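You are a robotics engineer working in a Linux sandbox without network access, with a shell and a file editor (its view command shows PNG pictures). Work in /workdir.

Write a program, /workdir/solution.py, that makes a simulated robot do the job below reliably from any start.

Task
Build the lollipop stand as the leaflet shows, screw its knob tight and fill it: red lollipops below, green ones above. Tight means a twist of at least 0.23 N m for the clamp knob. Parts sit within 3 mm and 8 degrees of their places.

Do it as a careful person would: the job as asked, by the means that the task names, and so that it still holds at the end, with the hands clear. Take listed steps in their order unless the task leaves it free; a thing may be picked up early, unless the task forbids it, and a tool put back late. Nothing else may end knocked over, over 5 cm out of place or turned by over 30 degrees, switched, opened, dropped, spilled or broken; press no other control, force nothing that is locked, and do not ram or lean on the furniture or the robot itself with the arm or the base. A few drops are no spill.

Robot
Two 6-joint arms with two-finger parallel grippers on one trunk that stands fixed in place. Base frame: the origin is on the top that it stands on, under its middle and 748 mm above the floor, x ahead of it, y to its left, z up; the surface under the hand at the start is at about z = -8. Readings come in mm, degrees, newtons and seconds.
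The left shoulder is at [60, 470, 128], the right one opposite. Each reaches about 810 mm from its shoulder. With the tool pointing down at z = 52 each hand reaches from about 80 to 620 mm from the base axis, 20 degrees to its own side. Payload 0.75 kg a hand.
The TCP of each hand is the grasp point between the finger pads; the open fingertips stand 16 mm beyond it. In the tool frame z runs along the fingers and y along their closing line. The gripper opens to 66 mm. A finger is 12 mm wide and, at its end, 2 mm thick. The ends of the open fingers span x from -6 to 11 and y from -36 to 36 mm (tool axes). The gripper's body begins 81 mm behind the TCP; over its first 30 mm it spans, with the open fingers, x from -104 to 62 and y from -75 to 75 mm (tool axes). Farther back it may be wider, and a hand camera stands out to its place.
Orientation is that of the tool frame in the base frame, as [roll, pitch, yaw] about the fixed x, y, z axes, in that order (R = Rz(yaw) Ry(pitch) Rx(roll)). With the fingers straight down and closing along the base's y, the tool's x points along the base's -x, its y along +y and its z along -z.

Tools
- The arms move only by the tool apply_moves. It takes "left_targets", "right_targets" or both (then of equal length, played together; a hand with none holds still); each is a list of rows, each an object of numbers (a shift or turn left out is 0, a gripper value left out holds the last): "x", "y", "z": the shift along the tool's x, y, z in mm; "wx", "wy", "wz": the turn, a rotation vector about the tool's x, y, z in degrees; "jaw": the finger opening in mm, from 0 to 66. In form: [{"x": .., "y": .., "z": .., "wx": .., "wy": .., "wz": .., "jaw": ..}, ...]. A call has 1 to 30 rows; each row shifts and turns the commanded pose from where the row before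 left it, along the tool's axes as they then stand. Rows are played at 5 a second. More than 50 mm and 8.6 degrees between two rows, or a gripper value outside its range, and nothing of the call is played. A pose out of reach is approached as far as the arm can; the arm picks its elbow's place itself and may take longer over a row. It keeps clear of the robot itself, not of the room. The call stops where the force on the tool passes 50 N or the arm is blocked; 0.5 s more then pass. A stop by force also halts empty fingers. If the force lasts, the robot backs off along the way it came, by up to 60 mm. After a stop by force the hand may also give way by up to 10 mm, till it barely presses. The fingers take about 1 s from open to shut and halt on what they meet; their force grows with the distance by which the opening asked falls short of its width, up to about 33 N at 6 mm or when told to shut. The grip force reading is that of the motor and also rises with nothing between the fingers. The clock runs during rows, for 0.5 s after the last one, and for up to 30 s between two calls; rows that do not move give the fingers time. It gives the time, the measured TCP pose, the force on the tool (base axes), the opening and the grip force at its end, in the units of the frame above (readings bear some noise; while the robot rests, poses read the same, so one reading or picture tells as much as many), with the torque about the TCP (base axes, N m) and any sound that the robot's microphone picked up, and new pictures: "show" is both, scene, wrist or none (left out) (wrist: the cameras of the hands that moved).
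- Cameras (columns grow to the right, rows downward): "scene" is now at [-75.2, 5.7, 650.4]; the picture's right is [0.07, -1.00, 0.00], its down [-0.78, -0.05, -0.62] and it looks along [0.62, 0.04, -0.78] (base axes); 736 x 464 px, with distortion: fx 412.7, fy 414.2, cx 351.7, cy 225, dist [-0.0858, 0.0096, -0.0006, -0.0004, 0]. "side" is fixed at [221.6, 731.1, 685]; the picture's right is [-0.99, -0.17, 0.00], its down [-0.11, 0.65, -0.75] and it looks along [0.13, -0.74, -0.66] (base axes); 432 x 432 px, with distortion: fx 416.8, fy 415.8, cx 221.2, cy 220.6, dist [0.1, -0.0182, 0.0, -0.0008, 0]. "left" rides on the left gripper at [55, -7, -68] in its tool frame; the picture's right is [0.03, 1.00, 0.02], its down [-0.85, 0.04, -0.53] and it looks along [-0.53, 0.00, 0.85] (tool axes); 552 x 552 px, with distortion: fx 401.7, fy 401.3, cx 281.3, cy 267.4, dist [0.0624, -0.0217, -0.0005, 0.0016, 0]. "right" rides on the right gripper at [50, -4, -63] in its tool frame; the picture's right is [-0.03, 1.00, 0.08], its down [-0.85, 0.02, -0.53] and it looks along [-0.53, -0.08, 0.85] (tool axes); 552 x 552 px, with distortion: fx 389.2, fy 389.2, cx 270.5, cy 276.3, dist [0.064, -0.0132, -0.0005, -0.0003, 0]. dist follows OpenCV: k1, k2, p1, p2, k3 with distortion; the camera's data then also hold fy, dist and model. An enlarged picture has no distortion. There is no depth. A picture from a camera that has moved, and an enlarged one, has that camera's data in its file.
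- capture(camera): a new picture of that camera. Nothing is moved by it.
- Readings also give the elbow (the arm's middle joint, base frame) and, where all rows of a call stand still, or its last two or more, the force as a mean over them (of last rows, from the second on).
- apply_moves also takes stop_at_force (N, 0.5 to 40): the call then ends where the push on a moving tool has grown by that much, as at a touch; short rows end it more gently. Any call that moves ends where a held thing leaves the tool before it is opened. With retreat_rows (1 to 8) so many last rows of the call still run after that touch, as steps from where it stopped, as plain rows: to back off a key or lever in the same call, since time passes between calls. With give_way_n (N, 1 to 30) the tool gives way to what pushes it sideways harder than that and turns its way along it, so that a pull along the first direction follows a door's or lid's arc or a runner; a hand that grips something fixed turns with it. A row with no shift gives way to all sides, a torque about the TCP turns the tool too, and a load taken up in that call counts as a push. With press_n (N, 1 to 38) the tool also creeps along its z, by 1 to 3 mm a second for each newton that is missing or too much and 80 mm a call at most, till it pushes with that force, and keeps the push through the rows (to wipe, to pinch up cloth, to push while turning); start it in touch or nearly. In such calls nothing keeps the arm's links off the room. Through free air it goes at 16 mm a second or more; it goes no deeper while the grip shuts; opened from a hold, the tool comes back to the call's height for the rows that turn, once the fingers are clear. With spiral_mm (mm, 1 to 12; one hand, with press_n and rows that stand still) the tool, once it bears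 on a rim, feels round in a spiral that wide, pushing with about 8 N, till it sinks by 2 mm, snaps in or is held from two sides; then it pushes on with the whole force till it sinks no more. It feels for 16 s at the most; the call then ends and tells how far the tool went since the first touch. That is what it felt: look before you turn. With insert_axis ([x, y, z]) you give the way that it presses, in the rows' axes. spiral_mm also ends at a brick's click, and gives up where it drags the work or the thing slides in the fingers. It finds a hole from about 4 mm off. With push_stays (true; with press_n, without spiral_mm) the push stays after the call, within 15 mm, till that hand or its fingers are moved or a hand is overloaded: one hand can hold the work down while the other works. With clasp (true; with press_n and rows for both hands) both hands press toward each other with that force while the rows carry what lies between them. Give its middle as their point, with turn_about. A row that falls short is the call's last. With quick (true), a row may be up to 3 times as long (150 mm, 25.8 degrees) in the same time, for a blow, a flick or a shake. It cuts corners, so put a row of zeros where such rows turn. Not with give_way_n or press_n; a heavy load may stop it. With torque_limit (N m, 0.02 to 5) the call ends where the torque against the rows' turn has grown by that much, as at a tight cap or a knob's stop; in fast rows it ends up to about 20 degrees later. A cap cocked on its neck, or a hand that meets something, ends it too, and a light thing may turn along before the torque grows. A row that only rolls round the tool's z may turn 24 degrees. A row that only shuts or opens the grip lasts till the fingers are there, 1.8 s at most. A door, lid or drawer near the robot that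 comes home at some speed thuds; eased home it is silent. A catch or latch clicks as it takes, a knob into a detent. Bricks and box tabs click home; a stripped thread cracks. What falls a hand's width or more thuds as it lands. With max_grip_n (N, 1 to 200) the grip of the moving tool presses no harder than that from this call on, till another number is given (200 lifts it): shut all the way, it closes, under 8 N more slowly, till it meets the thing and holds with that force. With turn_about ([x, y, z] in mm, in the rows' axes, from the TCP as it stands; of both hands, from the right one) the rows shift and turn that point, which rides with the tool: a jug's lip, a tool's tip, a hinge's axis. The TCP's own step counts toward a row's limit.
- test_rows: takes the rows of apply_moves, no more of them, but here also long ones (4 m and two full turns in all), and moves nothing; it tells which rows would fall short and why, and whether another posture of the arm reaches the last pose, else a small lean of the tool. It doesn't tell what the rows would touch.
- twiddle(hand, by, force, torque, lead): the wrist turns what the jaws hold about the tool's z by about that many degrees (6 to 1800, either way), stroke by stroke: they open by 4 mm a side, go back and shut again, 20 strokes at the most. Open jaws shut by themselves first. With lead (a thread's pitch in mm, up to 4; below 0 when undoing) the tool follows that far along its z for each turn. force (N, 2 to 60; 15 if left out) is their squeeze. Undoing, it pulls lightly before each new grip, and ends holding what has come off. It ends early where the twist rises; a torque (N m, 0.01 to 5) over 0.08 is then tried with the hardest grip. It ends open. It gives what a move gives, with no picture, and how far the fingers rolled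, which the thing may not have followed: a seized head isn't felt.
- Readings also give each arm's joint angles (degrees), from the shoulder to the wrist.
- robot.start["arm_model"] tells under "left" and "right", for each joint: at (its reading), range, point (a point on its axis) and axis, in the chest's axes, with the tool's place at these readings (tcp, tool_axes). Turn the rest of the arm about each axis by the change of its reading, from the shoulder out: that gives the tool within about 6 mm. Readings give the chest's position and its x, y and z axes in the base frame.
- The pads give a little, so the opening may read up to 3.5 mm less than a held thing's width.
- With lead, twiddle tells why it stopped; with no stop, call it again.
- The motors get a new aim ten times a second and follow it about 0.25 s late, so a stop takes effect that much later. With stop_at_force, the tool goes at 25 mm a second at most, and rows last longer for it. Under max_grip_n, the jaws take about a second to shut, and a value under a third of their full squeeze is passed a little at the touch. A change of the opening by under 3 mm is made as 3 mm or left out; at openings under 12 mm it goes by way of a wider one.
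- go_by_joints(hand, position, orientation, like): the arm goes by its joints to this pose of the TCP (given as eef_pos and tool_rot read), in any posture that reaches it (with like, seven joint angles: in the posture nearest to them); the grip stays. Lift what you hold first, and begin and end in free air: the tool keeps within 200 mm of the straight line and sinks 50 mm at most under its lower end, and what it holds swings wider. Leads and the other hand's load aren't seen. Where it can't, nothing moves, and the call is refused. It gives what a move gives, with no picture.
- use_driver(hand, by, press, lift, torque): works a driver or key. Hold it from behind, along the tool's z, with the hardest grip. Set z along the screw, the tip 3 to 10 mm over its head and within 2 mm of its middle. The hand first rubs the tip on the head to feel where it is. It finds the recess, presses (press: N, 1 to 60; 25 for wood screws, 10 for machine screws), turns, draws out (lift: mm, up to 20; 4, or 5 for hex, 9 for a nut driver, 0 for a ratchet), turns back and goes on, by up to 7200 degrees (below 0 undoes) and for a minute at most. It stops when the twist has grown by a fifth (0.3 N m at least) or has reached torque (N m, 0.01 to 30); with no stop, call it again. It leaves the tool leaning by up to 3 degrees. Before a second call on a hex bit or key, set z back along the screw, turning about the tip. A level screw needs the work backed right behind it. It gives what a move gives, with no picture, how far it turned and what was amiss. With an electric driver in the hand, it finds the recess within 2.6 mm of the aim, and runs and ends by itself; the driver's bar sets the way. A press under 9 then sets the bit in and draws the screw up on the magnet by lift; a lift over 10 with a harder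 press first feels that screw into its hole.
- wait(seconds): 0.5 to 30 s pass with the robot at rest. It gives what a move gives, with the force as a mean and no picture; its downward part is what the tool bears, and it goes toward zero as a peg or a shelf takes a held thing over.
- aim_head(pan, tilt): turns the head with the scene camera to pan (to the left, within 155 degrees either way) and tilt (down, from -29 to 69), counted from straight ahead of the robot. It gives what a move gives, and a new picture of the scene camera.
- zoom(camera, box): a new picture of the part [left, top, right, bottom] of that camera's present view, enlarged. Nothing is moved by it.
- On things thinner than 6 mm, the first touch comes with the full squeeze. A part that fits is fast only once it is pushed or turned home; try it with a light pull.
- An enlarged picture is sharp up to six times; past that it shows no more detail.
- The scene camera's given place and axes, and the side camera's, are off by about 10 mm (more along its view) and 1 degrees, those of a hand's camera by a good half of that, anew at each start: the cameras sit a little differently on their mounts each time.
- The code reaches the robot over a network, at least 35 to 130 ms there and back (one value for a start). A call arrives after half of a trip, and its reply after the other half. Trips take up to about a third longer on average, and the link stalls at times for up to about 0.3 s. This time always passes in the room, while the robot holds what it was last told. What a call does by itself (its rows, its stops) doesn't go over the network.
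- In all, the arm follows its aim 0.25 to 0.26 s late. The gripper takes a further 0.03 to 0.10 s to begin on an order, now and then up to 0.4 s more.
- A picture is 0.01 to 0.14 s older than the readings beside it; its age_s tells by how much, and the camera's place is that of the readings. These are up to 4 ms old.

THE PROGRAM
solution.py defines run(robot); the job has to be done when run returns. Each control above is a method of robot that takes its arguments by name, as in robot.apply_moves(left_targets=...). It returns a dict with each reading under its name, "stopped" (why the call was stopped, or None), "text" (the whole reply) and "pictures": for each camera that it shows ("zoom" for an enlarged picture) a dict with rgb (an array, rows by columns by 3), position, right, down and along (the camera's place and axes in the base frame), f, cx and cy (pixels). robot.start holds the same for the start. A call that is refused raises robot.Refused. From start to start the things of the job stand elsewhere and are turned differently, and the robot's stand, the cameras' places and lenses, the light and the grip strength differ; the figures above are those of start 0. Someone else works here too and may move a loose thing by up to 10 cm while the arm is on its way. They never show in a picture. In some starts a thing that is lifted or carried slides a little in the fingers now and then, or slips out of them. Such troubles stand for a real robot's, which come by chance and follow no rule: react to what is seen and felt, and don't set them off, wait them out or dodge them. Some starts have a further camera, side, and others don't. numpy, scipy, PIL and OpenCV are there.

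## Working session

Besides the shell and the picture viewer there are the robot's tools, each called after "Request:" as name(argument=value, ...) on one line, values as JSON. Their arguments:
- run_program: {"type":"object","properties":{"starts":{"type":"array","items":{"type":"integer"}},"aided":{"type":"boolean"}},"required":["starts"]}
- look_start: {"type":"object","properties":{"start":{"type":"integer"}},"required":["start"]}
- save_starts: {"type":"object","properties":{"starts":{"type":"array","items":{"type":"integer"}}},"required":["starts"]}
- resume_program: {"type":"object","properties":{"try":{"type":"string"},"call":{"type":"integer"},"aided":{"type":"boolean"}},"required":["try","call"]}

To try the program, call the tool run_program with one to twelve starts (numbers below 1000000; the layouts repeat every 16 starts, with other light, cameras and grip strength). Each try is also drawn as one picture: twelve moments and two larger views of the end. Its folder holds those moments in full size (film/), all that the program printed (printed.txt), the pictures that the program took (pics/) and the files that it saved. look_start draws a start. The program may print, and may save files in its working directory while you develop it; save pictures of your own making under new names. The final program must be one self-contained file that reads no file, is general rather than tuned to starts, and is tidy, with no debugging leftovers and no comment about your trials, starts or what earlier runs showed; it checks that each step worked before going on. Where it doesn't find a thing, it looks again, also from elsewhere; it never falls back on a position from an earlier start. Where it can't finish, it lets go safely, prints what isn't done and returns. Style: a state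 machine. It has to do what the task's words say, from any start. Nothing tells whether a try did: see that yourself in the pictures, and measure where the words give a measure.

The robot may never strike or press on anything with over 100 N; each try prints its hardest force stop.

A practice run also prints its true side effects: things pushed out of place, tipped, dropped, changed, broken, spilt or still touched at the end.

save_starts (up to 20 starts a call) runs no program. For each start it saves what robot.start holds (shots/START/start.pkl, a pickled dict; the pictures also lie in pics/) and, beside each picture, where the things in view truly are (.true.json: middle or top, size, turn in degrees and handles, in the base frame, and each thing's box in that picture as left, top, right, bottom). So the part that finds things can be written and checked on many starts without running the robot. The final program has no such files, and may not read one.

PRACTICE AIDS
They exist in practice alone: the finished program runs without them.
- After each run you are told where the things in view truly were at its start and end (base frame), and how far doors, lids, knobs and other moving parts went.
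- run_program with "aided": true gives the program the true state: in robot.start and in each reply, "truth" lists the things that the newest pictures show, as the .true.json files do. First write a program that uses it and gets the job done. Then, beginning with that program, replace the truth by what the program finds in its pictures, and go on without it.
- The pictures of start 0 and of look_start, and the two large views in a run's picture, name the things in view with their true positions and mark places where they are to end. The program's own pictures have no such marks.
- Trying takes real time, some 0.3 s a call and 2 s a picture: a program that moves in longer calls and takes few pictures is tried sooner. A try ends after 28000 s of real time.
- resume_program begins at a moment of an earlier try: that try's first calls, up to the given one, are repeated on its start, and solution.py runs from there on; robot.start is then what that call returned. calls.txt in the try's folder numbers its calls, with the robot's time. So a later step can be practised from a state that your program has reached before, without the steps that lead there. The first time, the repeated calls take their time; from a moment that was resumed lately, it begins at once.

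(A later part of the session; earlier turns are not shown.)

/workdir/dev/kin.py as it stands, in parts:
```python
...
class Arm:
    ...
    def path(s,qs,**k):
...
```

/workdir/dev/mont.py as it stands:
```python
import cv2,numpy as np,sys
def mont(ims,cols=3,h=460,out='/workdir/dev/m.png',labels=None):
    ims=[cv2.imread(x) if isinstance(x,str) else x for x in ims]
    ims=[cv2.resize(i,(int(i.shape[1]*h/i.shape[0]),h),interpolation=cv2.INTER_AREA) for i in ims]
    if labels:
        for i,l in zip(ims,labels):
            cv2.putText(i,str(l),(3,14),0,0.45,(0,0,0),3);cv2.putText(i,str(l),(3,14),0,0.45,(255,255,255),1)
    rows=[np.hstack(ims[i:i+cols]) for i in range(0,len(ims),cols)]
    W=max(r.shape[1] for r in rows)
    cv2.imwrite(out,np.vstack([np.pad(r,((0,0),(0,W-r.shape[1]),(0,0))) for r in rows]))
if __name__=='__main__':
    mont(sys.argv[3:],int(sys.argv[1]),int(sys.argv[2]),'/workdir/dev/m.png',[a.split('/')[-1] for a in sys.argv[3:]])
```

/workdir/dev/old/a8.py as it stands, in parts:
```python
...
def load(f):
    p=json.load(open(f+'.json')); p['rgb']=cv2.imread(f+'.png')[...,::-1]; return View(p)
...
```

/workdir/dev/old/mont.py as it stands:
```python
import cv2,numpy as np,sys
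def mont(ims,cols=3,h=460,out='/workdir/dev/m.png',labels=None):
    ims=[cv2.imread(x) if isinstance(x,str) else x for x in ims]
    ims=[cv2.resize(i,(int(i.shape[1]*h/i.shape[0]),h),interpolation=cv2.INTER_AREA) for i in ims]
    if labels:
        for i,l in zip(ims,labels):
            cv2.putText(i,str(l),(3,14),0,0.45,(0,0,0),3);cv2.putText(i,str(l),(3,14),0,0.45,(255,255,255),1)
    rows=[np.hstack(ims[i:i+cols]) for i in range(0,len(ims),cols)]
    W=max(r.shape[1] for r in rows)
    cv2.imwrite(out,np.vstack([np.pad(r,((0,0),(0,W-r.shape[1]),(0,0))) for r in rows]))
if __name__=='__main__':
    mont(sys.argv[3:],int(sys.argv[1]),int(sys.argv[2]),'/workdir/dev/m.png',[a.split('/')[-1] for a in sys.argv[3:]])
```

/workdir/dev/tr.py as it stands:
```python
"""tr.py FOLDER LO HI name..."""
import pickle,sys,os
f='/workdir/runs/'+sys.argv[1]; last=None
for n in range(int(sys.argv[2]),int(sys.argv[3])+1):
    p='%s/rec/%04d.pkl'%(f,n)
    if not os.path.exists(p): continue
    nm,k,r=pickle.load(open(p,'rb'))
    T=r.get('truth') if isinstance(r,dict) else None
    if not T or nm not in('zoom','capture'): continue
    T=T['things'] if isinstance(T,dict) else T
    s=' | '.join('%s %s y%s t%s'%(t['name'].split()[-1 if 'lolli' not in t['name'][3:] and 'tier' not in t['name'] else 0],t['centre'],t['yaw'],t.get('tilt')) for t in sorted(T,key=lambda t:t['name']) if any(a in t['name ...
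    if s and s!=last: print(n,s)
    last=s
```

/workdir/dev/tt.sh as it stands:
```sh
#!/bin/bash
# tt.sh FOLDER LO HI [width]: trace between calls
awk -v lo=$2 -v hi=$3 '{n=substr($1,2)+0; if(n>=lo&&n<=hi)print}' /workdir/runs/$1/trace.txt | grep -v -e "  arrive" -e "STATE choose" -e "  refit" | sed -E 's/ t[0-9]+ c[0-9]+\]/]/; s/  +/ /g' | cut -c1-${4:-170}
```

View /workdir/runs/018_start7/film.png

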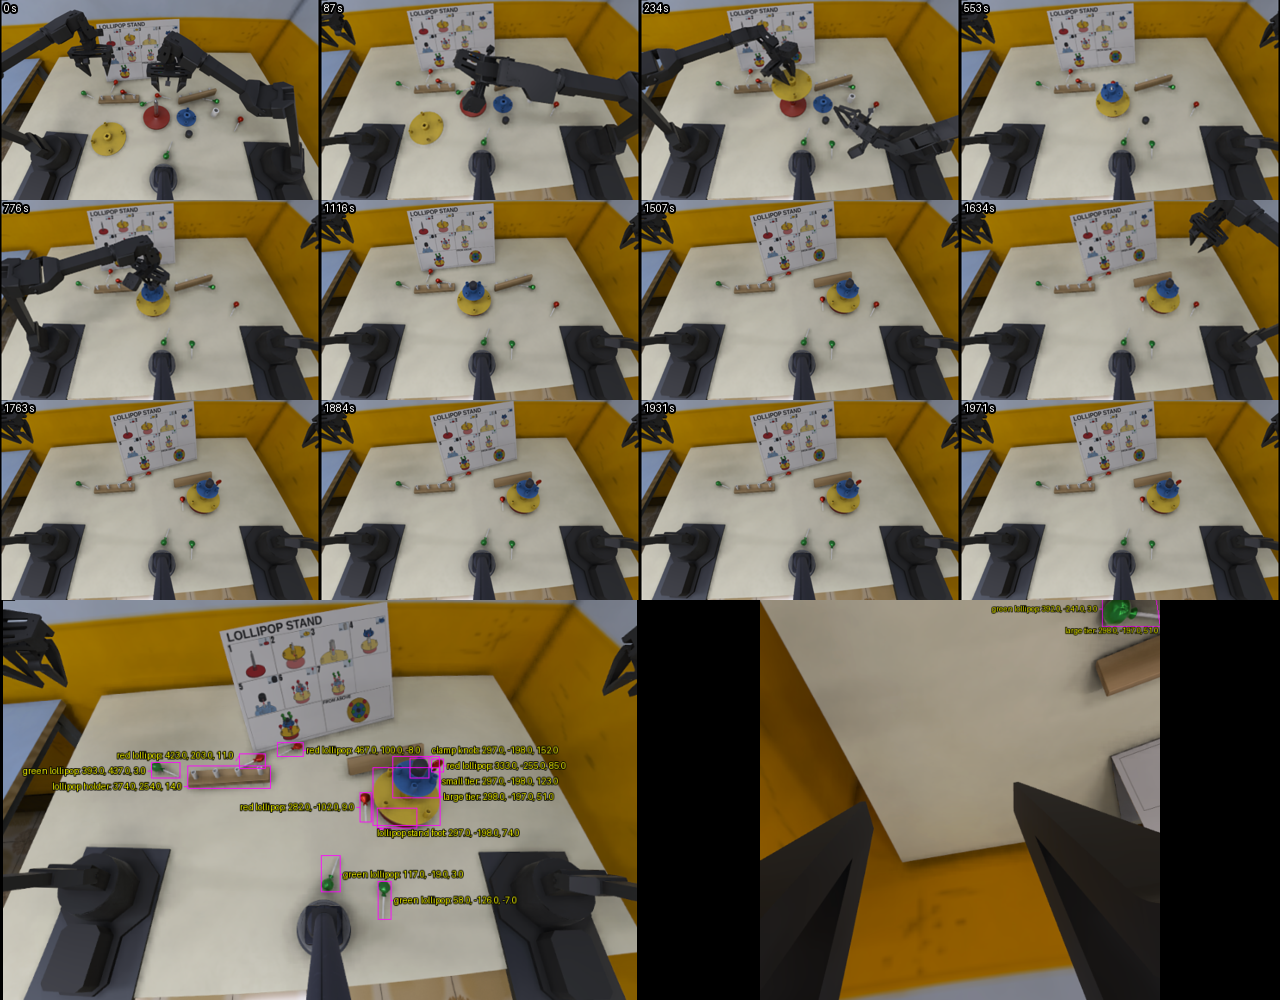

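```bash
cd /workdir/dev; cat > gr.py <<'E'
"""gr.py FOLDER [LO HI]: opening and force over calls while a lollipop is held"""
import pickle,sys,os,glob
f='/workdir/runs/'+sys.argv[1]
lo,hi=(int(sys.argv[2]),int(sys.argv[3])) if len(sys.argv)>2 else (0,3000)
side=None;out=[]
for n in range(lo,hi):
    p='%s/rec/%04d.pkl'%(f,n)
    if not os.path.exists(p) or os.path.getsize(p)>60000: continue
    nm,k,r=pickle.load(open(p,'rb'))
    if nm!='apply_moves' or not isinstance(r,dict): continue
    s='left' if 'left_targets' in k else 'right'
    row=k[s+'_targets'][-1]
    if k.get('max_grip_n',200)<100 and side is None: side=s; out=['%d:'%n]
    elif side==s and row.get('jaw',0)>0 and 'max_grip_n' not in k: print(*out,'open@%d'%n); side=None
    if side==s: out.append('%.1f/%.0f'%(r[s+'_grip_width'],r[s+'_finger_force']))
if side: print(*out)
E
for s in 7 0 3 11 8; do echo start $s; python3 gr.py 018_start$s | cut -c1-260; done; python3 - <<'E'
import pickle
for n in (657,660,661):
    nm,k,r=pickle.load(open('/workdir/runs/018_start7/rec/%04d.pkl'%n,'rb'))
    print(n,len(k['left_targets']),[{a:round(b,1) for a,b in x.items()} for x in k['left_targets'][:6]],[l for l in r['text'].splitlines() if not l.startswith(('right','chest','head'))])
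E
```

```text
start 7
113: 24.8/8 19.6/9 16.5/9 14.5/10 13.9/10 13.6/10 open@119
572: 24.7/9 19.4/9 15.0/10 14.3/10 13.4/10 13.4/10 13.4/10 13.4/10 13.4/10 13.4/10 13.4/10 13.3/10 13.3/10 13.3/10 13.1/10 13.1/10 12.2/10 open@619
637: 23.5/9 18.9/8 13.9/10 13.3/10 12.2/10 12.2/10 12.2/10 12.2/10 12.2/10 12.2/10 open@660
689: 21.9/8 17.9/9 13.9/10 13.3/10 12.1/10 12.1/10 12.1/10 12.1/9 12.1/10 12.1/10 12.1/10 12.1/10 12.1/10 12.1/11 12.1/9 12.1/10 12.1/10 open@738
877: 23.1/7 16.3/8 11.6/9 11.1/14 11.1/14 11.1/14 11.1/14 11.1/14 11.1/14 11.1/14 11.1/14 11.1/14 11.1/14 11.1/14 11.1/14 10.9/14 open@907
start 0
116: 1.8/14 1.8/14 1.8/13 1.8/14 1.8/14 1.8/15 open@122
538: 22.9/10 22.7/10 22.7/10 22.7/10 22.7/10 22.7/10 22.7/10 22.7/10 22.7/10 22.7/9 22.7/9 22.7/10 22.7/10 22.7/9 22.7/9 open@565
588: 22.9/9 22.9/10 22.9/10 22.9/10 22.9/10 22.9/10 22.7/9 22.7/10 22.7/10 22.7/10 22.7/10 22.7/10 22.7/10 22.7/10 22.7/10 22.7/9 open@622
642: 20.3/9 20.3/10 20.3/10 20.3/10 20.3/10 20.3/10 20.2/10 20.2/10 20.2/10 20.2/9 20.2/10 20.2/10 20.2/9 20.2/10 20.2/10 20.2/10 20.0/10 open@670
696: 22.9/10 22.7/10 22.7/10 22.7/10 22.7/10 22.7/10 22.7/10 22.7/9 22.7/10 22.7/10 open@719
742: 21.8/10 21.8/11 21.8/10 21.8/9 21.8/9 21.8/10 21.8/10 21.8/10 21.8/10 21.8/10 open@760
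778: 21.6/10 21.6/10 21.6/10 21.6/10 21.6/9 21.6/10 21.6/10 21.6/10 21.6/10 21.6/10 21.6/10 21.8/10 open@798
821: 22.9/10 22.9/10 22.9/9 22.7/10 22.7/9 22.9/10 open@827
846: 22.3/10 22.5/10 22.5/10 22.3/9 22.3/10 22.3/10 22.3/9 22.3/9 22.3/10 22.3/10 22.3/10 22.3/10 22.3/10 open@874
982: 22.7/9 22.3/10 22.3/10 22.3/9 22.3/10 22.3/10 22.3/10 22.3/10 22.3/10 22.3/10 22.3/10 22.3/9 22.3/10 22.3/11 22.1/10 22.1/10 21.2/9 open@1012
start 3
120: 24.0/10 24.0/10 24.0/10 24.0/10 24.0/10 24.0/11 24.0/10 open@127
528: 0.0/0 0.0/0 0.0/0 0.0/0 0.0/0 0.0/0 0.0/0 0.0/0 open@605
629: 13.8/5 open@630
653: 23.4/10 23.4/9 23.4/10 23.4/10 23.4/10 23.4/10 23.4/9 23.4/10 23.4/10 23.4/10 23.4/10 23.4/10 23.4/10 23.4/10 23.4/10 23.4/10 23.4/9 23.4/10 22.8/10 open@686
715: 0.0/26 open@716
737: 0.0/20 open@738
762: 0.3/0 open@763
784: 0.0/0 open@785
808: 0.0/3 open@809
830: 0.0/0 open@831
852: 0.0/0 open@853
884: 0.0/2 open@885
start 11
493: 0.0/8 open@494
556: 0.0/8 open@557
start 8
523: 23.4/10 23.3/10 23.3/10 23.3/10 23.3/10 23.3/10 23.3/10 23.3/10 23.3/10 23.3/10 23.3/10 23.3/10 23.2/10 open@553
586: 2.6/14 2.6/13 2.6/14 2.6/13 2.6/13 open@591
610: 24.4/10 24.1/10 24.1/10 24.1/10 24.0/10 24.0/10 open@616
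633: 23.4/10 23.3/10 23.3/10 23.3/10 23.3/10 23.3/10 23.3/10 23.3/10 23.3/10 23.3/10 23.3/9 23.3/10 23.3/9 23.3/9 23.3/10 23.3/10 23.3/10 23.3/10 23.3/10 23.3/9 23.3/10 23.3/9 23.3/10 23.3/10 23.3/10 23.3/10 23.3/9 23.3/10 23.3/10 23.1/10 23.1/10 23.0/10 23.1/
828: 24.5/10 24.4/10 24.4/10 24.4/9 24.4/10 24.4/10 24.4/10 24.4/10 24.4/10 24.4/10 24.4/10 24.4/10 24.4/10 24.4/10 24.4/10 24.4/10 24.3/10 open@855
873: 23.4/9 23.3/10 23.3/10 23.3/10 23.3/10 23.3/10 23.3/10 23.3/10 23.3/10 23.3/9 23.3/10 23.3/10 23.3/10 open@906
1200: 24.2/9 24.1/10 24.1/10 23.6/10 23.6/10 23.5/10
657 7 [{'x': -0.1, 'y': 1.6, 'z': -0.4, 'wx': 0.1, 'wy': 0.2, 'wz': 0.3}, {'x': -0.7, 'y': -0.1, 'z': 1.5, 'wx': -0.1, 'wy': -0.1, 'wz': 0.0}, {'x': -1.3, 'y': -0.7, 'z': 2.0, 'wx': -0.1, 'wy': -0.1, 'wz': -0.0}, {'x': -1.3, 'y': -0.7, 'z': 2.0, 'wx': -0.1, 'wy': -0.1, 'wz': -0.0}, {'x': -0.9, 'y': -0.4, 'z': 1.3, 'wx': -0.0, 'wy': -0.1, 'wz': -0.0}, {'x': -0.6, 'y': -0.6, 'z': 0.4, 'wx': 0.0, 'wy': -0.0, 'wz': -0.1}] ['t: 1321.8', 'left_eef_pos: [277.3, 107.1, 105.5]', 'left_tool_rot: [164.1, -35.8, -86.6]', 'left_force: [1.7, -1.7, 4.7]', 'left_ft_torque: [0.07, 0.23, -0.19]', 'left_grip_width: 12.2', 'left_finger_force: 9.9', 'left_joint angles: [43.0, 8.9, 0.0, 112.0, 46.5, 53.9, 104.6]', 'left_elbow: [136.9, 398.1, 415.1]', "left joints allow a turn about the tool's z of: [280.0, -70.0]"]
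660 1 [{'jaw': 43.7}] ['t: 1324.2', 'left_eef_pos: [277.4, 107.1, 103.8]', 'left_tool_rot: [164.1, -35.8, -86.8]', 'left_force: [1.4, 0.5, 2.1]', 'left_mean force: [1.0, -1.05, 3.61]', 'left_ft_torque: [0.05, 0.0, -0.08]', 'left_grip_width: 44.2', 'left_finger_force: 0.0', 'left_joint angles: [43.0, 9.1, 0.0, 112.0, 46.7, 53.9, 104.0]', 'left_elbow: [138.0, 397.1, 415.0]', "left joints allow a turn about the tool's z of: [280.0, -70.0]"]
661 7 [{'x': 8.0, 'y': -2.1, 'z': -12.7, 'wx': 1.1, 'wy': 1.0, 'wz': 1.0}, {'x': -0.3, 'y': -0.4, 'z': -5.0, 'wx': 0.0, 'wy': -0.0, 'wz': -0.0}, {'x': -0.4, 'y': -0.7, 'z': -7.4, 'wx': 0.0, 'wy': -0.0, 'wz': -0.1}, {'x': -0.4, 'y': -0.7, 'z': -7.4, 'wx': 0.0, 'wy': -0.0, 'wz': -0.1}, {'x': -0.3, 'y': -0.5, 'z': -5.0, 'wx': 0.0, 'wy': -0.0, 'wz': -0.0}, {'x': -0.2, 'y': -0.2, 'z': -2.5, 'wx': 0.0, 'wy': -0.0, 'wz': -0.0}] ['t: 1325.9', 'left_eef_pos: [283.0, 115.3, 118.3]', 'left_tool_rot: [164.9, -36.4, -87.1]', 'left_force: [1.3, -1.4, 3.9]', 'left_ft_torque: [0.06, 0.2, -0.16]', 'left_grip_width: 44.2', 'left_finger_force: 0.1', 'left_joint angles: [41.4, 7.1, 0.0, 111.7, 45.8, 55.8, 104.3]', 'left_elbow: [132.0, 406.0, 417.8]', "left joints allow a turn about the tool's z of: [280.0, -70.0]", 'heard: thud, thud', 'stops so far: 1, the hardest at 122 N', 'stopped in row 5 (left hand): the force on the tool passed its limit at 122 N (the readings are from after the stop); the commanded pose is now the measured one']
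```

```bash
cd /workdir/dev; python3 mont.py 2 400 ../runs/018_start7/dbg/{0581,0597,0605,0644,0650,0659}_measured.jpg
```

```text
(no output)
```

View /workdir/dev/m.png

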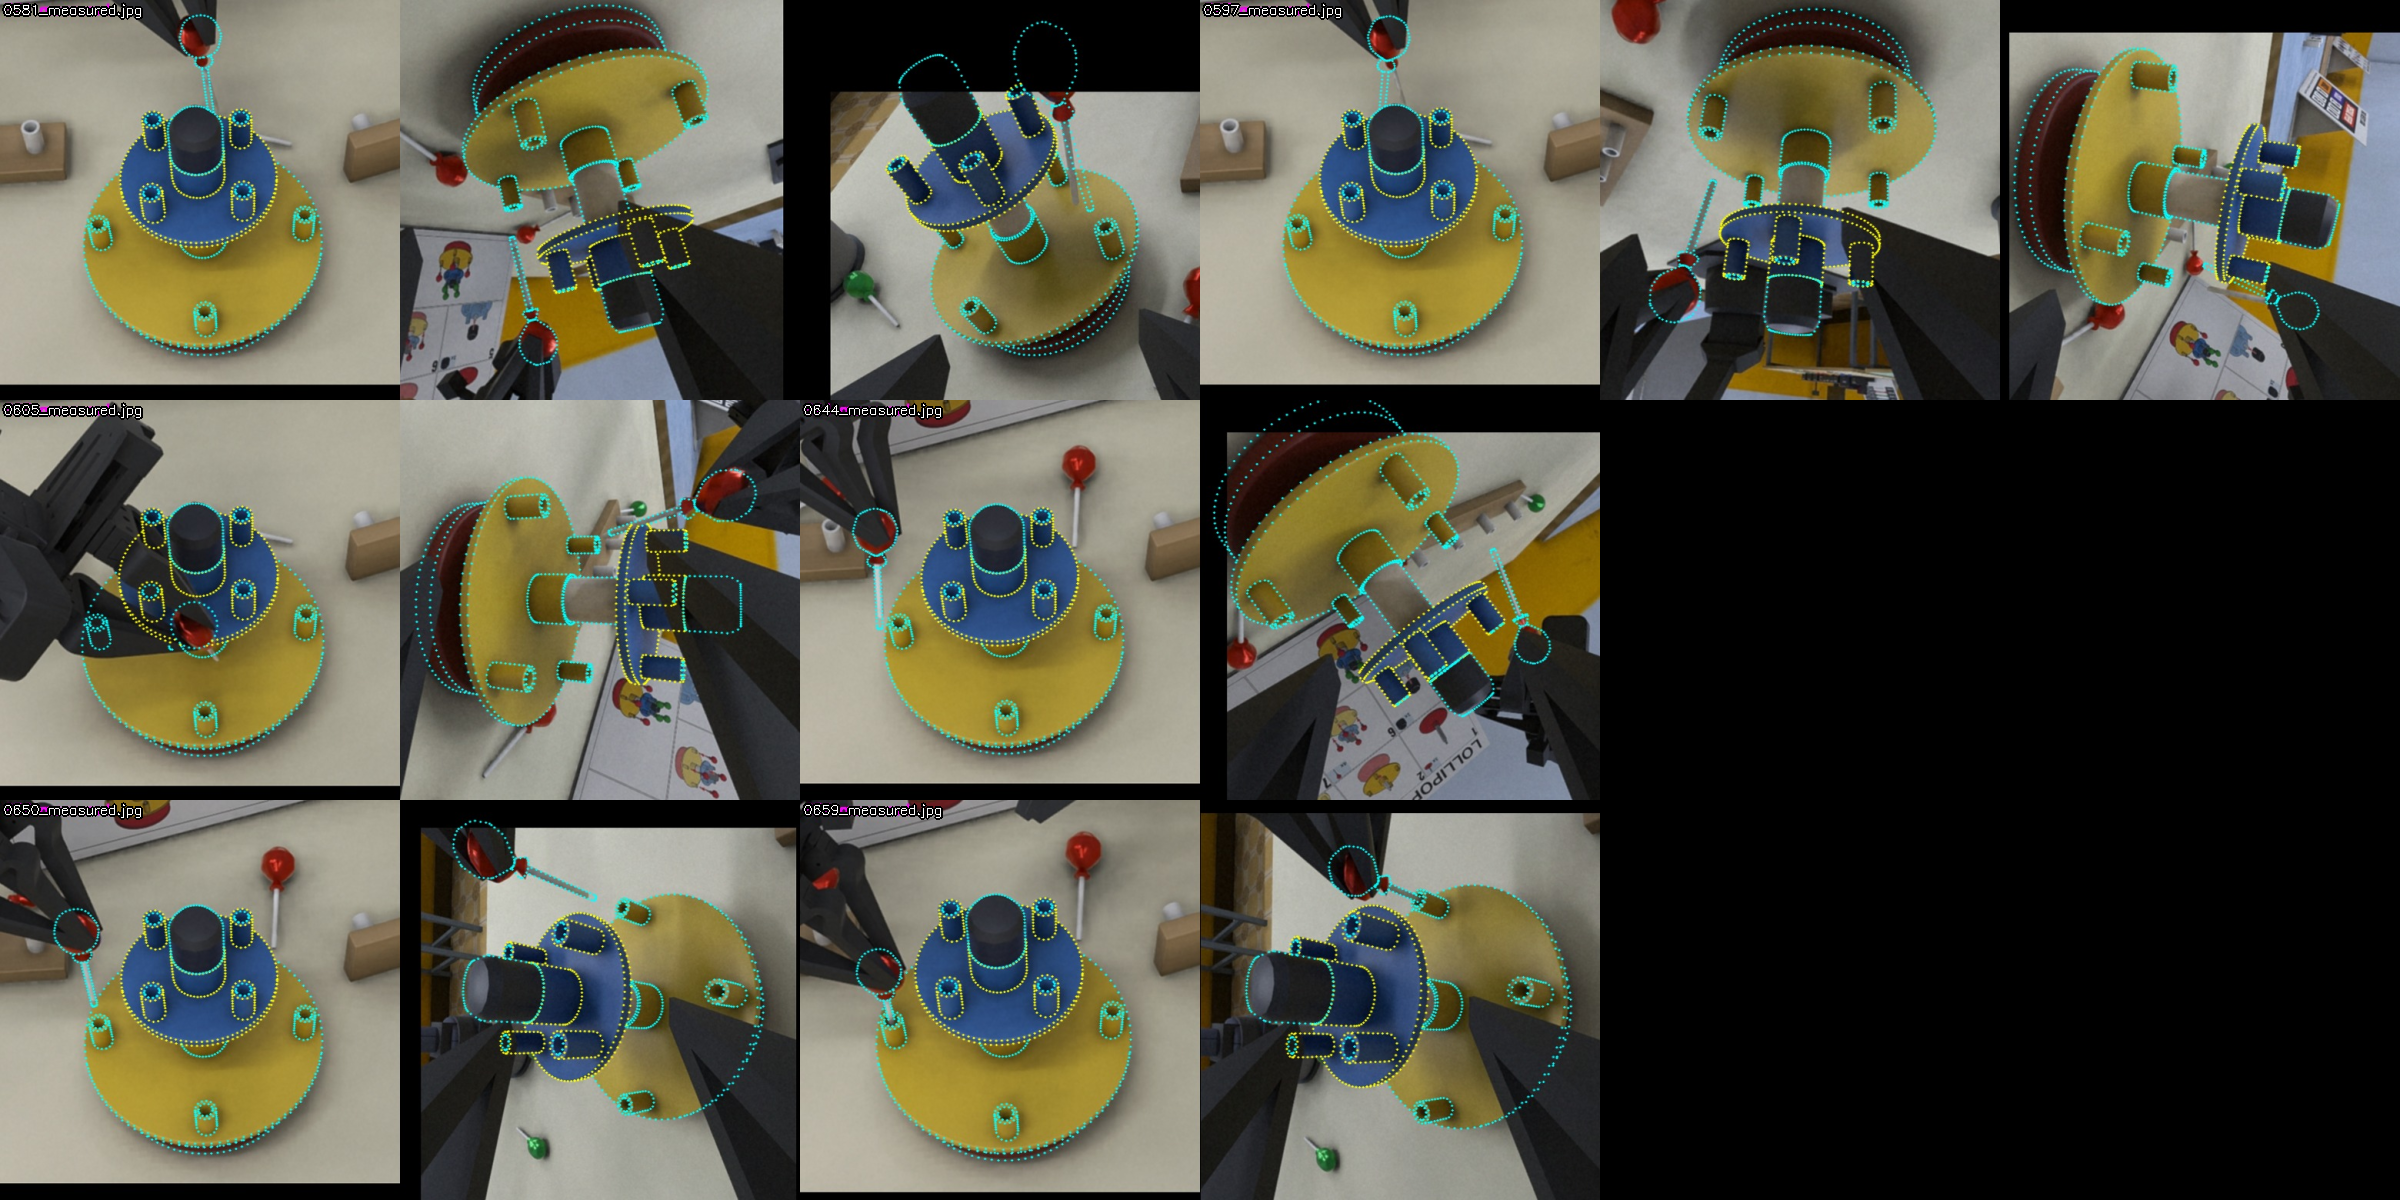

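```bash
cd /workdir/dev; ./tt.sh 018_start6 0 100 | grep -e calib -e "] left" -e "] right" -e head -e leaflet; ./tt.sh 018_start6 168 205 260; python3 tr.py 018_start6 160 230 sleeve; echo; ./tt.sh 018_start3 515 535 300; ./tt.sh 018_start3 604 632 300;  ./tt.sh 018_start3 700 716 300
```

```text
[1] STATE calibrate
[79] calibration 8 [(70), (60)] 0.03 0.03
[79] left [ 0.22 0. -0.2 -1.42 0.5 3.51] [ 5.87 -1.16 -2.7 ] [-0.04 0.57 0.11] [ 0.09 -0.39 0.37]
[79] right [-0.65 0.24 -0.01 1.29 2.07 0.96] [3.41 3.16 1.65] [-0.3 0.31 -0. ] [ 1.36 -2.86 0.39]
[79] head [-4.48 7.75 -7.56] [ 0.36 -0.52 -0.75] level -4.98 [ 0.03 0.02 0.05 0.24 0.23 -0.4 -0.11 -0.06]
[80] leaflet [589.54 -62.92 -4.98] 1.03 0.21
[168] inspect sleeve [ 351.89 -304.9 -4.96] [-2.93 1.58 0. ] [0. 0. 1.] 0.00 0.98 0.87
[168] plan sleeve takes 1 direct 0.00 tried 0 ('right', 0.0, array([ 352., -305., -5.]), array([ 0., 0., -1.])) ('right', (0.0), array([326., -81., 58.]), array([ 0., 0., -1.])) axis [-0. 0. -1.] width 25.87 way [ 0. 0. 50.]
[168] STATE pick
[171] pre-grasp [-0.68 1.28 0. ] 0.73
[180] grip 14.40 25.87 33.40
[181] SETBACK the fingers did not close on the sleeve
[181] STATE recover
[182] STATE look
[185] stand [-0.01 0. 0. ] -0.00 0.66
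[186] find sleeve [ 358.76 -312.99 -4.97] [0. 0. 1.] 0.96 0.90
[186] STATE inspect
[187] view right 1 0.95
[189] inspect sleeve [ 357.35 -310.65 -4.97] [-1.41 2.34 0. ] [0. 0. 1.] 0.00 -0.14 0.91
[189] plan sleeve takes 1 direct 0.00 tried 0 ('right', 0.0, array([ 357., -311., -5.]), array([ 0., -0., -1.])) ('right', (0.0), array([326., -81., 58.]), array([ 0., 0., -1.])) axis [-0. 0. -1.] width 25.87 way [ 0. 0. 50.]
[189] STATE pick
[192] pre-grasp [-2.53 0.43 0. ] 0.73
[201] grip 14.40 25.87 33.50
[202] SETBACK the fingers did not close on the sleeve
[202] STATE recover
[203] STATE look
163 sleeve [359.0, -303.0, 14.0] y18.0 t0
184 sleeve [363.0, -310.0, 14.0] y21.0 t0
205 sleeve [365.0, -318.0, 14.0] y20.0 t0
226 sleeve [367.0, -325.0, 14.0] y21.0 t0

[515] inspect red [ 199.44 -417.59 5.5 ] [-0.32 0.16 -0.04] [-0.09 -0.99 0.11] 1.22 -75.93 0.70
[515] plan red takes 1 direct 0.19 tried 0 ('right', (0.16), array([ 199., -418., 6.]), array([-0.32, 0.53, -0.79])) ('right', (0.03), array([304., 28., 104.]), array([-0.46, 0.67, -0.58])) axis [-0.57 -0.58 -0.58] width 23.59 way [ 0. 0. 50.]
[515] STATE pick
[519] pre-grasp [0.52 0.26 0. ] 0.52
[528] SETBACK the right arm stopped: stopped in row 1 (right hand): the held thing left the tool; the commanded pose is now the measured one
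[528] STATE recover
[529] STATE look
[534] stand [-0.07 0.2 0. ] 0.02 0.65
[535] find red [ 210.39 -418.91 5.54] [-0.1 -0.99 0.11] 0.65
[535] STATE inspect
[607] pre-grasp [-0.01 -0.01 0. ] 0.02
[607] SETBACK the red is no longer where it was
[607] STATE recover
[607] STATE look
[611] stand [-0.01 -0. 0. ] 0.01 0.64
[612] find red [ 51.03 -236.11 5.52] [ 0.99 -0.01 0.12] 0.71
[612] STATE inspect
[614] view right 1 0.97
[616] inspect red [ 210.08 -418.85 6.12] [-0.31 0.06 0.58] [-0.11 -0.98 0.14] 1.73 -77.90 0.68
[616] plan red takes 3 direct 0.01 tried 0 ('right', 0.0, array([ 210., -419., 6.]), array([-0.3 , 0.54, -0.79])) ('right', (0.01), array([304., 28., 104.]), array([-0.44, 0.67, -0.6 ])) axis [-0.55 -0.58 -0.6 ] width 23.59 way [ 0. 0. 50.]
[616] STATE pick
[620] pre-grasp [-0.1 0.14 0. ] 0.65
[629] grip 13.80 23.59 5.10
[630] SETBACK the fingers did not close on the red
[630] STATE recover
[631] STATE look
[700] view right 1 0.80
[702] inspect red [ 50.13 -235.26 9.43] [-0.9 0.85 3.9 ] [ 1. -0.06 0.02] 6.51 -2.77 0.71
[702] plan red takes 1 direct 0.00 tried 0 ('right', 0.0, array([ 50., -235., 9.]), array([-0.61, 0.04, -0.79])) ('right', (0.0), array([242., -35., 104.]), array([-0.01, 0.77, -0.63])) axis [-0.77 -0. -0.63] width 23.59 way [ 0. 0. 50.]
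[702] STATE pick
[706] pre-grasp [0.64 0.8 0. ] 0.80
[715] grip 0.00 23.59 25.50
[716] SETBACK the fingers did not close on the red
[716] STATE recover
[716] STATE look
```

```bash
cd /workdir/dev; ls ../runs/018_start6/dbg | tr '\n' ' ' | cut -c1-400; echo; ls ../runs/018_start3/dbg | tr '\n' ' ' | sed 's/.jpg//g'
```

```text
0102_inspect.jpg 0106_inspect.jpg 0110_pregrasp.jpg 0125_measured.jpg 0148_measured.jpg 0158_measured.jpg 0168_inspect.jpg 0171_pregrasp.jpg 0189_inspect.jpg 0192_pregrasp.jpg 0210_inspect.jpg 0213_pregrasp.jpg 0232_inspect.jpg 0235_pregrasp.jpg 0254_inspect.jpg 0257_pregrasp.jpg 0276_inspect.jpg 0279_pregrasp.jpg 0297_inspect.jpg 0300_pregrasp.jpg 0318_inspect.jpg 0321_pregrasp.jpg 

0103_inspect 0107_inspect 0111_pregrasp 0136_inspect 0140_pregrasp 0158_measured 0179_measured 0186_measured 0196_inspect 0200_pregrasp 0214_measured 0247_measured 0254_measured 0264_inspect 0268_pregrasp 0281_measured 0314_measured 0322_measured 0332_inspect 0338_pregrasp 0349_measured 0359_measured 0363_measured 0371_screw 0385_screw 0399_screw 0419_screw 0433_screw 0449_screw 0469_screw 0487_screw 0515_inspect 0519_pregrasp 0538_inspect 0541_pregrasp 0555_measured 0569_measured 0573_measured 0580_inspect 0584_pregrasp 0603_inspect 0607_pregrasp 0616_inspect 0620_pregrasp 0640_inspect 0644_pregrasp 0662_measured 0685_measured 0691_measured 0702_inspect 0706_pregrasp 0724_inspect 0728_pregrasp 0749_inspect 0753_pregrasp 0771_inspect 0775_pregrasp 0795_inspect 0799_pregrasp 0817_inspect 0821_pregrasp 0839_inspect 0843_pregrasp 0861_inspect 0870_inspect 0875_pregrasp 
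```

```bash
cd /workdir/dev; python3 mont.py 4 400 ../runs/018_start6/dbg/{0168_inspect,0171_pregrasp}.jpg ../runs/018_start3/dbg/{0515_inspect,0519_pregrasp,0702_inspect,0706_pregrasp,0749_inspect,0753_pregrasp}.jpg; awk '{n=substr($1,2)+0; if(n>=171&&n<=181)print}' ../runs/018_start6/trace.txt;  awk '{n=substr($1,2)+0; if((n>=519&&n<=528)||(n>=706&&n<=715))print}' ../runs/018_start3/trace.txt | cut -c1-150; for s in 0 1 2 3 5 7 8 9 11; do echo == $s; ./tt.sh 018_start$s 0 100 | grep -e calibration -e "] left" -e "] right" -e "] head" -e leaflet; done
```

```text
[171 t279 c19] pre-grasp [-0.68  1.28  0.  ] 0.73
[173 t286 c19]   arrive [-11.22  -6.01 -10.49] [-0.49  1.57 -0.86]
[175 t290 c19]   arrive [-14.15  -8.16 -15.26] [-1.43  2.32  0.03]
[177 t295 c19]   arrive [-14.57  -9.29 -10.96] [-1.41  2.33 -0.15]
[179 t299 c19]   arrive [-22.42 -10.99 -15.68] [-2.18  4.08  1.27]
[180 t301 c19] grip 14.40 25.87 33.40
[181 t302 c19] SETBACK the fingers did not close on the sleeve
[181 t302 c19] STATE recover
[519 t1085 c39] pre-grasp [0.52 0.26 0.  ] 0.52
[521 t1089 c39]   arrive [ 5.81 -7.49 12.95] [-0.1   0.1   0.27]
[523 t1093 c39]   arrive [ 1.46 -2.22 15.11] [1.33 1.05 1.23]
[525 t1098 c39]   arrive [ 0.91  0.34 15.2 ] [1.3  0.93 1.57]
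[527 t1103 c39]   arrive [ 0.99 -0.65 15.5 ] [1.5  1.01 1.8 ]
[528 t1106 c39] SETBACK the right arm stopped: stopped in row 1 (right hand): the held thing left the tool; the commanded pose is now the measured one
[528 t1106 c39] STATE recover
[706 t1426 c58] pre-grasp [0.64 0.8  0.  ] 0.80
[708 t1432 c58]   arrive [ 0.1  -1.38 18.1 ] [ 1.59 -0.3   0.43]
[710 t1437 c58]   arrive [-0.05 -2.71 18.  ] [ 1.96 -0.16  0.52]
[712 t1442 c58]   arrive [ 1.66 -0.59 18.87] [ 2.36 -0.33  0.61]
[714 t1447 c58]   arrive [ 0.9  -0.15 19.47] [ 2.4  -0.64  0.52]
[715 t1450 c58] grip 0.00 23.59 25.50
== 0
[81] calibration 8 [(75), (72)] 0.03 0.04
[81] left [-0.13 -0.15 -0.05 -0.71 -0.56 -1.62] [-2.65 1.1 1.31] [-0.03 0.55 -0.05] [ 0.65 -2.09 -0.29]
[81] right [-0.17 0.18 -0.07 -0.52 0.54 0.86] [-6.14 -0.79 5.83] [-0.23 -0.07 0.04] [-1.01 -1.02 0.41]
[81] head [-0.12 2.27 4.38] [ 0.51 0.21 -0. ] level -7.85 [ 0.09 -0.04 -0.39 0.23 -0.2 0.3 -0.04 0.03]
[82] leaflet [558.25 160.9 -7.85] 0.95 0.28
== 1
[80] calibration 9 [(75), (66)] 0.25 0.04
[80] calibration 9 [(75), (66)] 0.25 0.04
[80] calibration 9 [(75), (66)] 0.25 0.04
[80] calibration 9 [(75), (66)] 0.25 0.04
[80] left [-1.59 0.02 0.06 3.53 -1.08 3.99] [ 2.57 -8.1 -7.03] [ 0.14 -0.36 0.19] [-1.63 -3.32 -0.05]
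[80] right [ 0.04 -0.33 0.05 -1.38 1.35 -0.81] [-2.68 2.74 -2.63] [ 0.37 0.33 -0.05] [-0.98 -0.26 -0.26]
[80] head [-5.58 5.05 4.46] [ 0.41 -0.61 -0.42] level -6.90 [-0.07 -0.06 -0.2 0.29 11.64 0.15 14. -0.11 -0.01]
[81] leaflet [565.03 48. -6.9 ] 1.02 0.20
== 2
[75] calibration 8 [(50), (46)] 0.02 0.04
[75] left [-0.35 0.1 -0.11 1.48 1.24 -2.33] [-7.81 -4.45 10.03] [ 0.11 -0.4 -0.02] [ 2.34 0.01 -0.26]
[75] right [ 0.22 0.07 -0.14 -0.79 0.6 1.62] [-3.14 -0.89 0.44] [-0.17 -0.16 0.05] [ 0.66 1.79 -0.4 ]
[75] head [-0.48 -4.87 -7.66] [-0.59 0.11 0.89] level -1.75 [ 0.14 0.1 0.01 -0.19 -0.05 -0.32 -0.07 0.41]
[76] leaflet [ 519.74 -128.7 -1.75] 0.98 0.29
== 3
[81] calibration 8 [(55), (53)] 0.07 0.04
[81] left [-1.46 0.93 -1.25 3.43 -0.74 0.95] [-0.33 -0.64 -2.58] [0.09 0.28 0.03] [ 1.02 -4.06 1.02]
[81] right [ 0.01 0.09 0.42 -1.72 -0.77 5. ] [-3.11 9.35 -4.48] [-0.15 0.31 0.06] [-0.06 -1.01 1.31]
[81] head [ 6.47 -2.4 -13.75] [ 1.5 0.2 -0.21] level -6.28 [ 0.11 -0.21 -0.09 -0.29 -0.08 -0.18 0.52 0.24]
[82] leaflet [512.72 48.01 -6.28] 0.94 0.20
== 5
[76] calibration 8 [(62), (70)] 0.03 0.04
[76] left [ 0.69 0.19 0.38 -0.02 0.26 -0.44] [-0.07 1.28 -2.84] [ 0.61 0.02 -0.03] [-3.01 -0.01 1.65]
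[76] right [ 1.81 -0.29 -0.36 -3.37 -2.11 -2.08] [ 1.92 -2.07 2.36] [ 0.09 0.11 -0.04] [-3.11 1.83 -4.28]
[76] head [ 0.72 -11.73 10.33] [ 0.46 -0.77 0.36] level -3.81 [ 0.04 -0.37 0.09 -0.12 0.04 0.06 0.37 -0.09]
[77] leaflet [554.48 109.29 -3.81] 1.06 0.33
== 7
[75] calibration 8 [(51), (57)] 0.02 0.04
[75] left [ 1.73 -0.22 -0.14 -3.82 3.33 -1.82] [-1.34 -2.01 2.4 ] [ 0.77 -0.41 -0.03] [0.93 0.1 0.49]
[75] right [ 0.41 0.28 -0.22 0.11 -0.46 0.93] [ 4.28 -1.12 -1.45] [-0.5 -0.26 0.04] [-4.13 -3.59 -1.18]
[75] head [-3.23 -0.26 1.03] [ 0.18 -0.96 1.07] level -4.81 [-0.15 0.1 -0.26 0.07 0.02 0.01 0.16 0.04]
[76] leaflet [669.28 235.78 -4.81] 0.90 0.24
== 8
[79] calibration 8 [(69), (59)] 0.12 0.04
[79] left [-0.07 0.1 0.16 1.81 1.6 -1.02] [ 3.33 11.57 -3.27] [ 0.43 0.71 -0.13] [ 1.71 -0.32 1.64]
[79] right [ 0.72 0.34 0.04 -0.95 -0.64 1.81] [-1.14 -5.32 -7.19] [ 0.44 -0.25 0.1 ] [0.99 2.48 0.37]
[79] head [ -1.83 -5.28 -11.98] [-0.5 -0.17 0.6 ] level -6.22 [ 0.16 -0.06 12.96 -0.1 0.02 -0.27 0.32 -0.08]
[80] leaflet [588.33 -60.55 -6.22] 1.02 0.28
== 9
[84] calibration 10 [(58), (68)] 0.16 0.04
[84] left [-0.54 0.07 0.29 0.87 1.03 1.12] [ 0.54 -2.22 -1.49] [-0.49 -0.32 0.05] [ 5.79 -1.5 0.37]
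[84] right [-0.76 -0.34 0.09 1.65 1.4 4.23] [3.99 1.65 2.09] [0.45 0.02 0.11] [ 2.98 -1.92 -1.13]
[84] head [-2.04 -4.65 -5.42] [1.16 0.48 0.06] level -2.34 [ 0.04 -0.13 -0.17 0.22 -0.03 -0.03 0.01 0.01 0.03 0.06]
[85] leaflet [574.44 -75.74 -2.34] 0.98 0.26
== 11
[78] calibration 10 [(77), (72)] 0.04 0.05
[78] left [-0.51 0.22 0.25 -0.01 -2.2 3.22] [-5.05 -4.39 5.16] [-0.22 0.47 0.14] [-3.74 -1.3 0.71]
[78] right [-1.02 0.2 -0.17 1.37 -0.18 -1.09] [-1.63 6.17 7.94] [ 0.15 0.09 -0.08] [-7.35 -2.32 2.29]
[78] head [ 12.27 -2.35 -15.77] [ 0.82 -1.11 0.1 ] level -7.08 [ 0.01 0.2 0.31 0.08 0.02 0.02 0.11 -0.3 -0.47 0. ]
[79] leaflet [590.36 32.09 -7.08] 0.93 0.21
```

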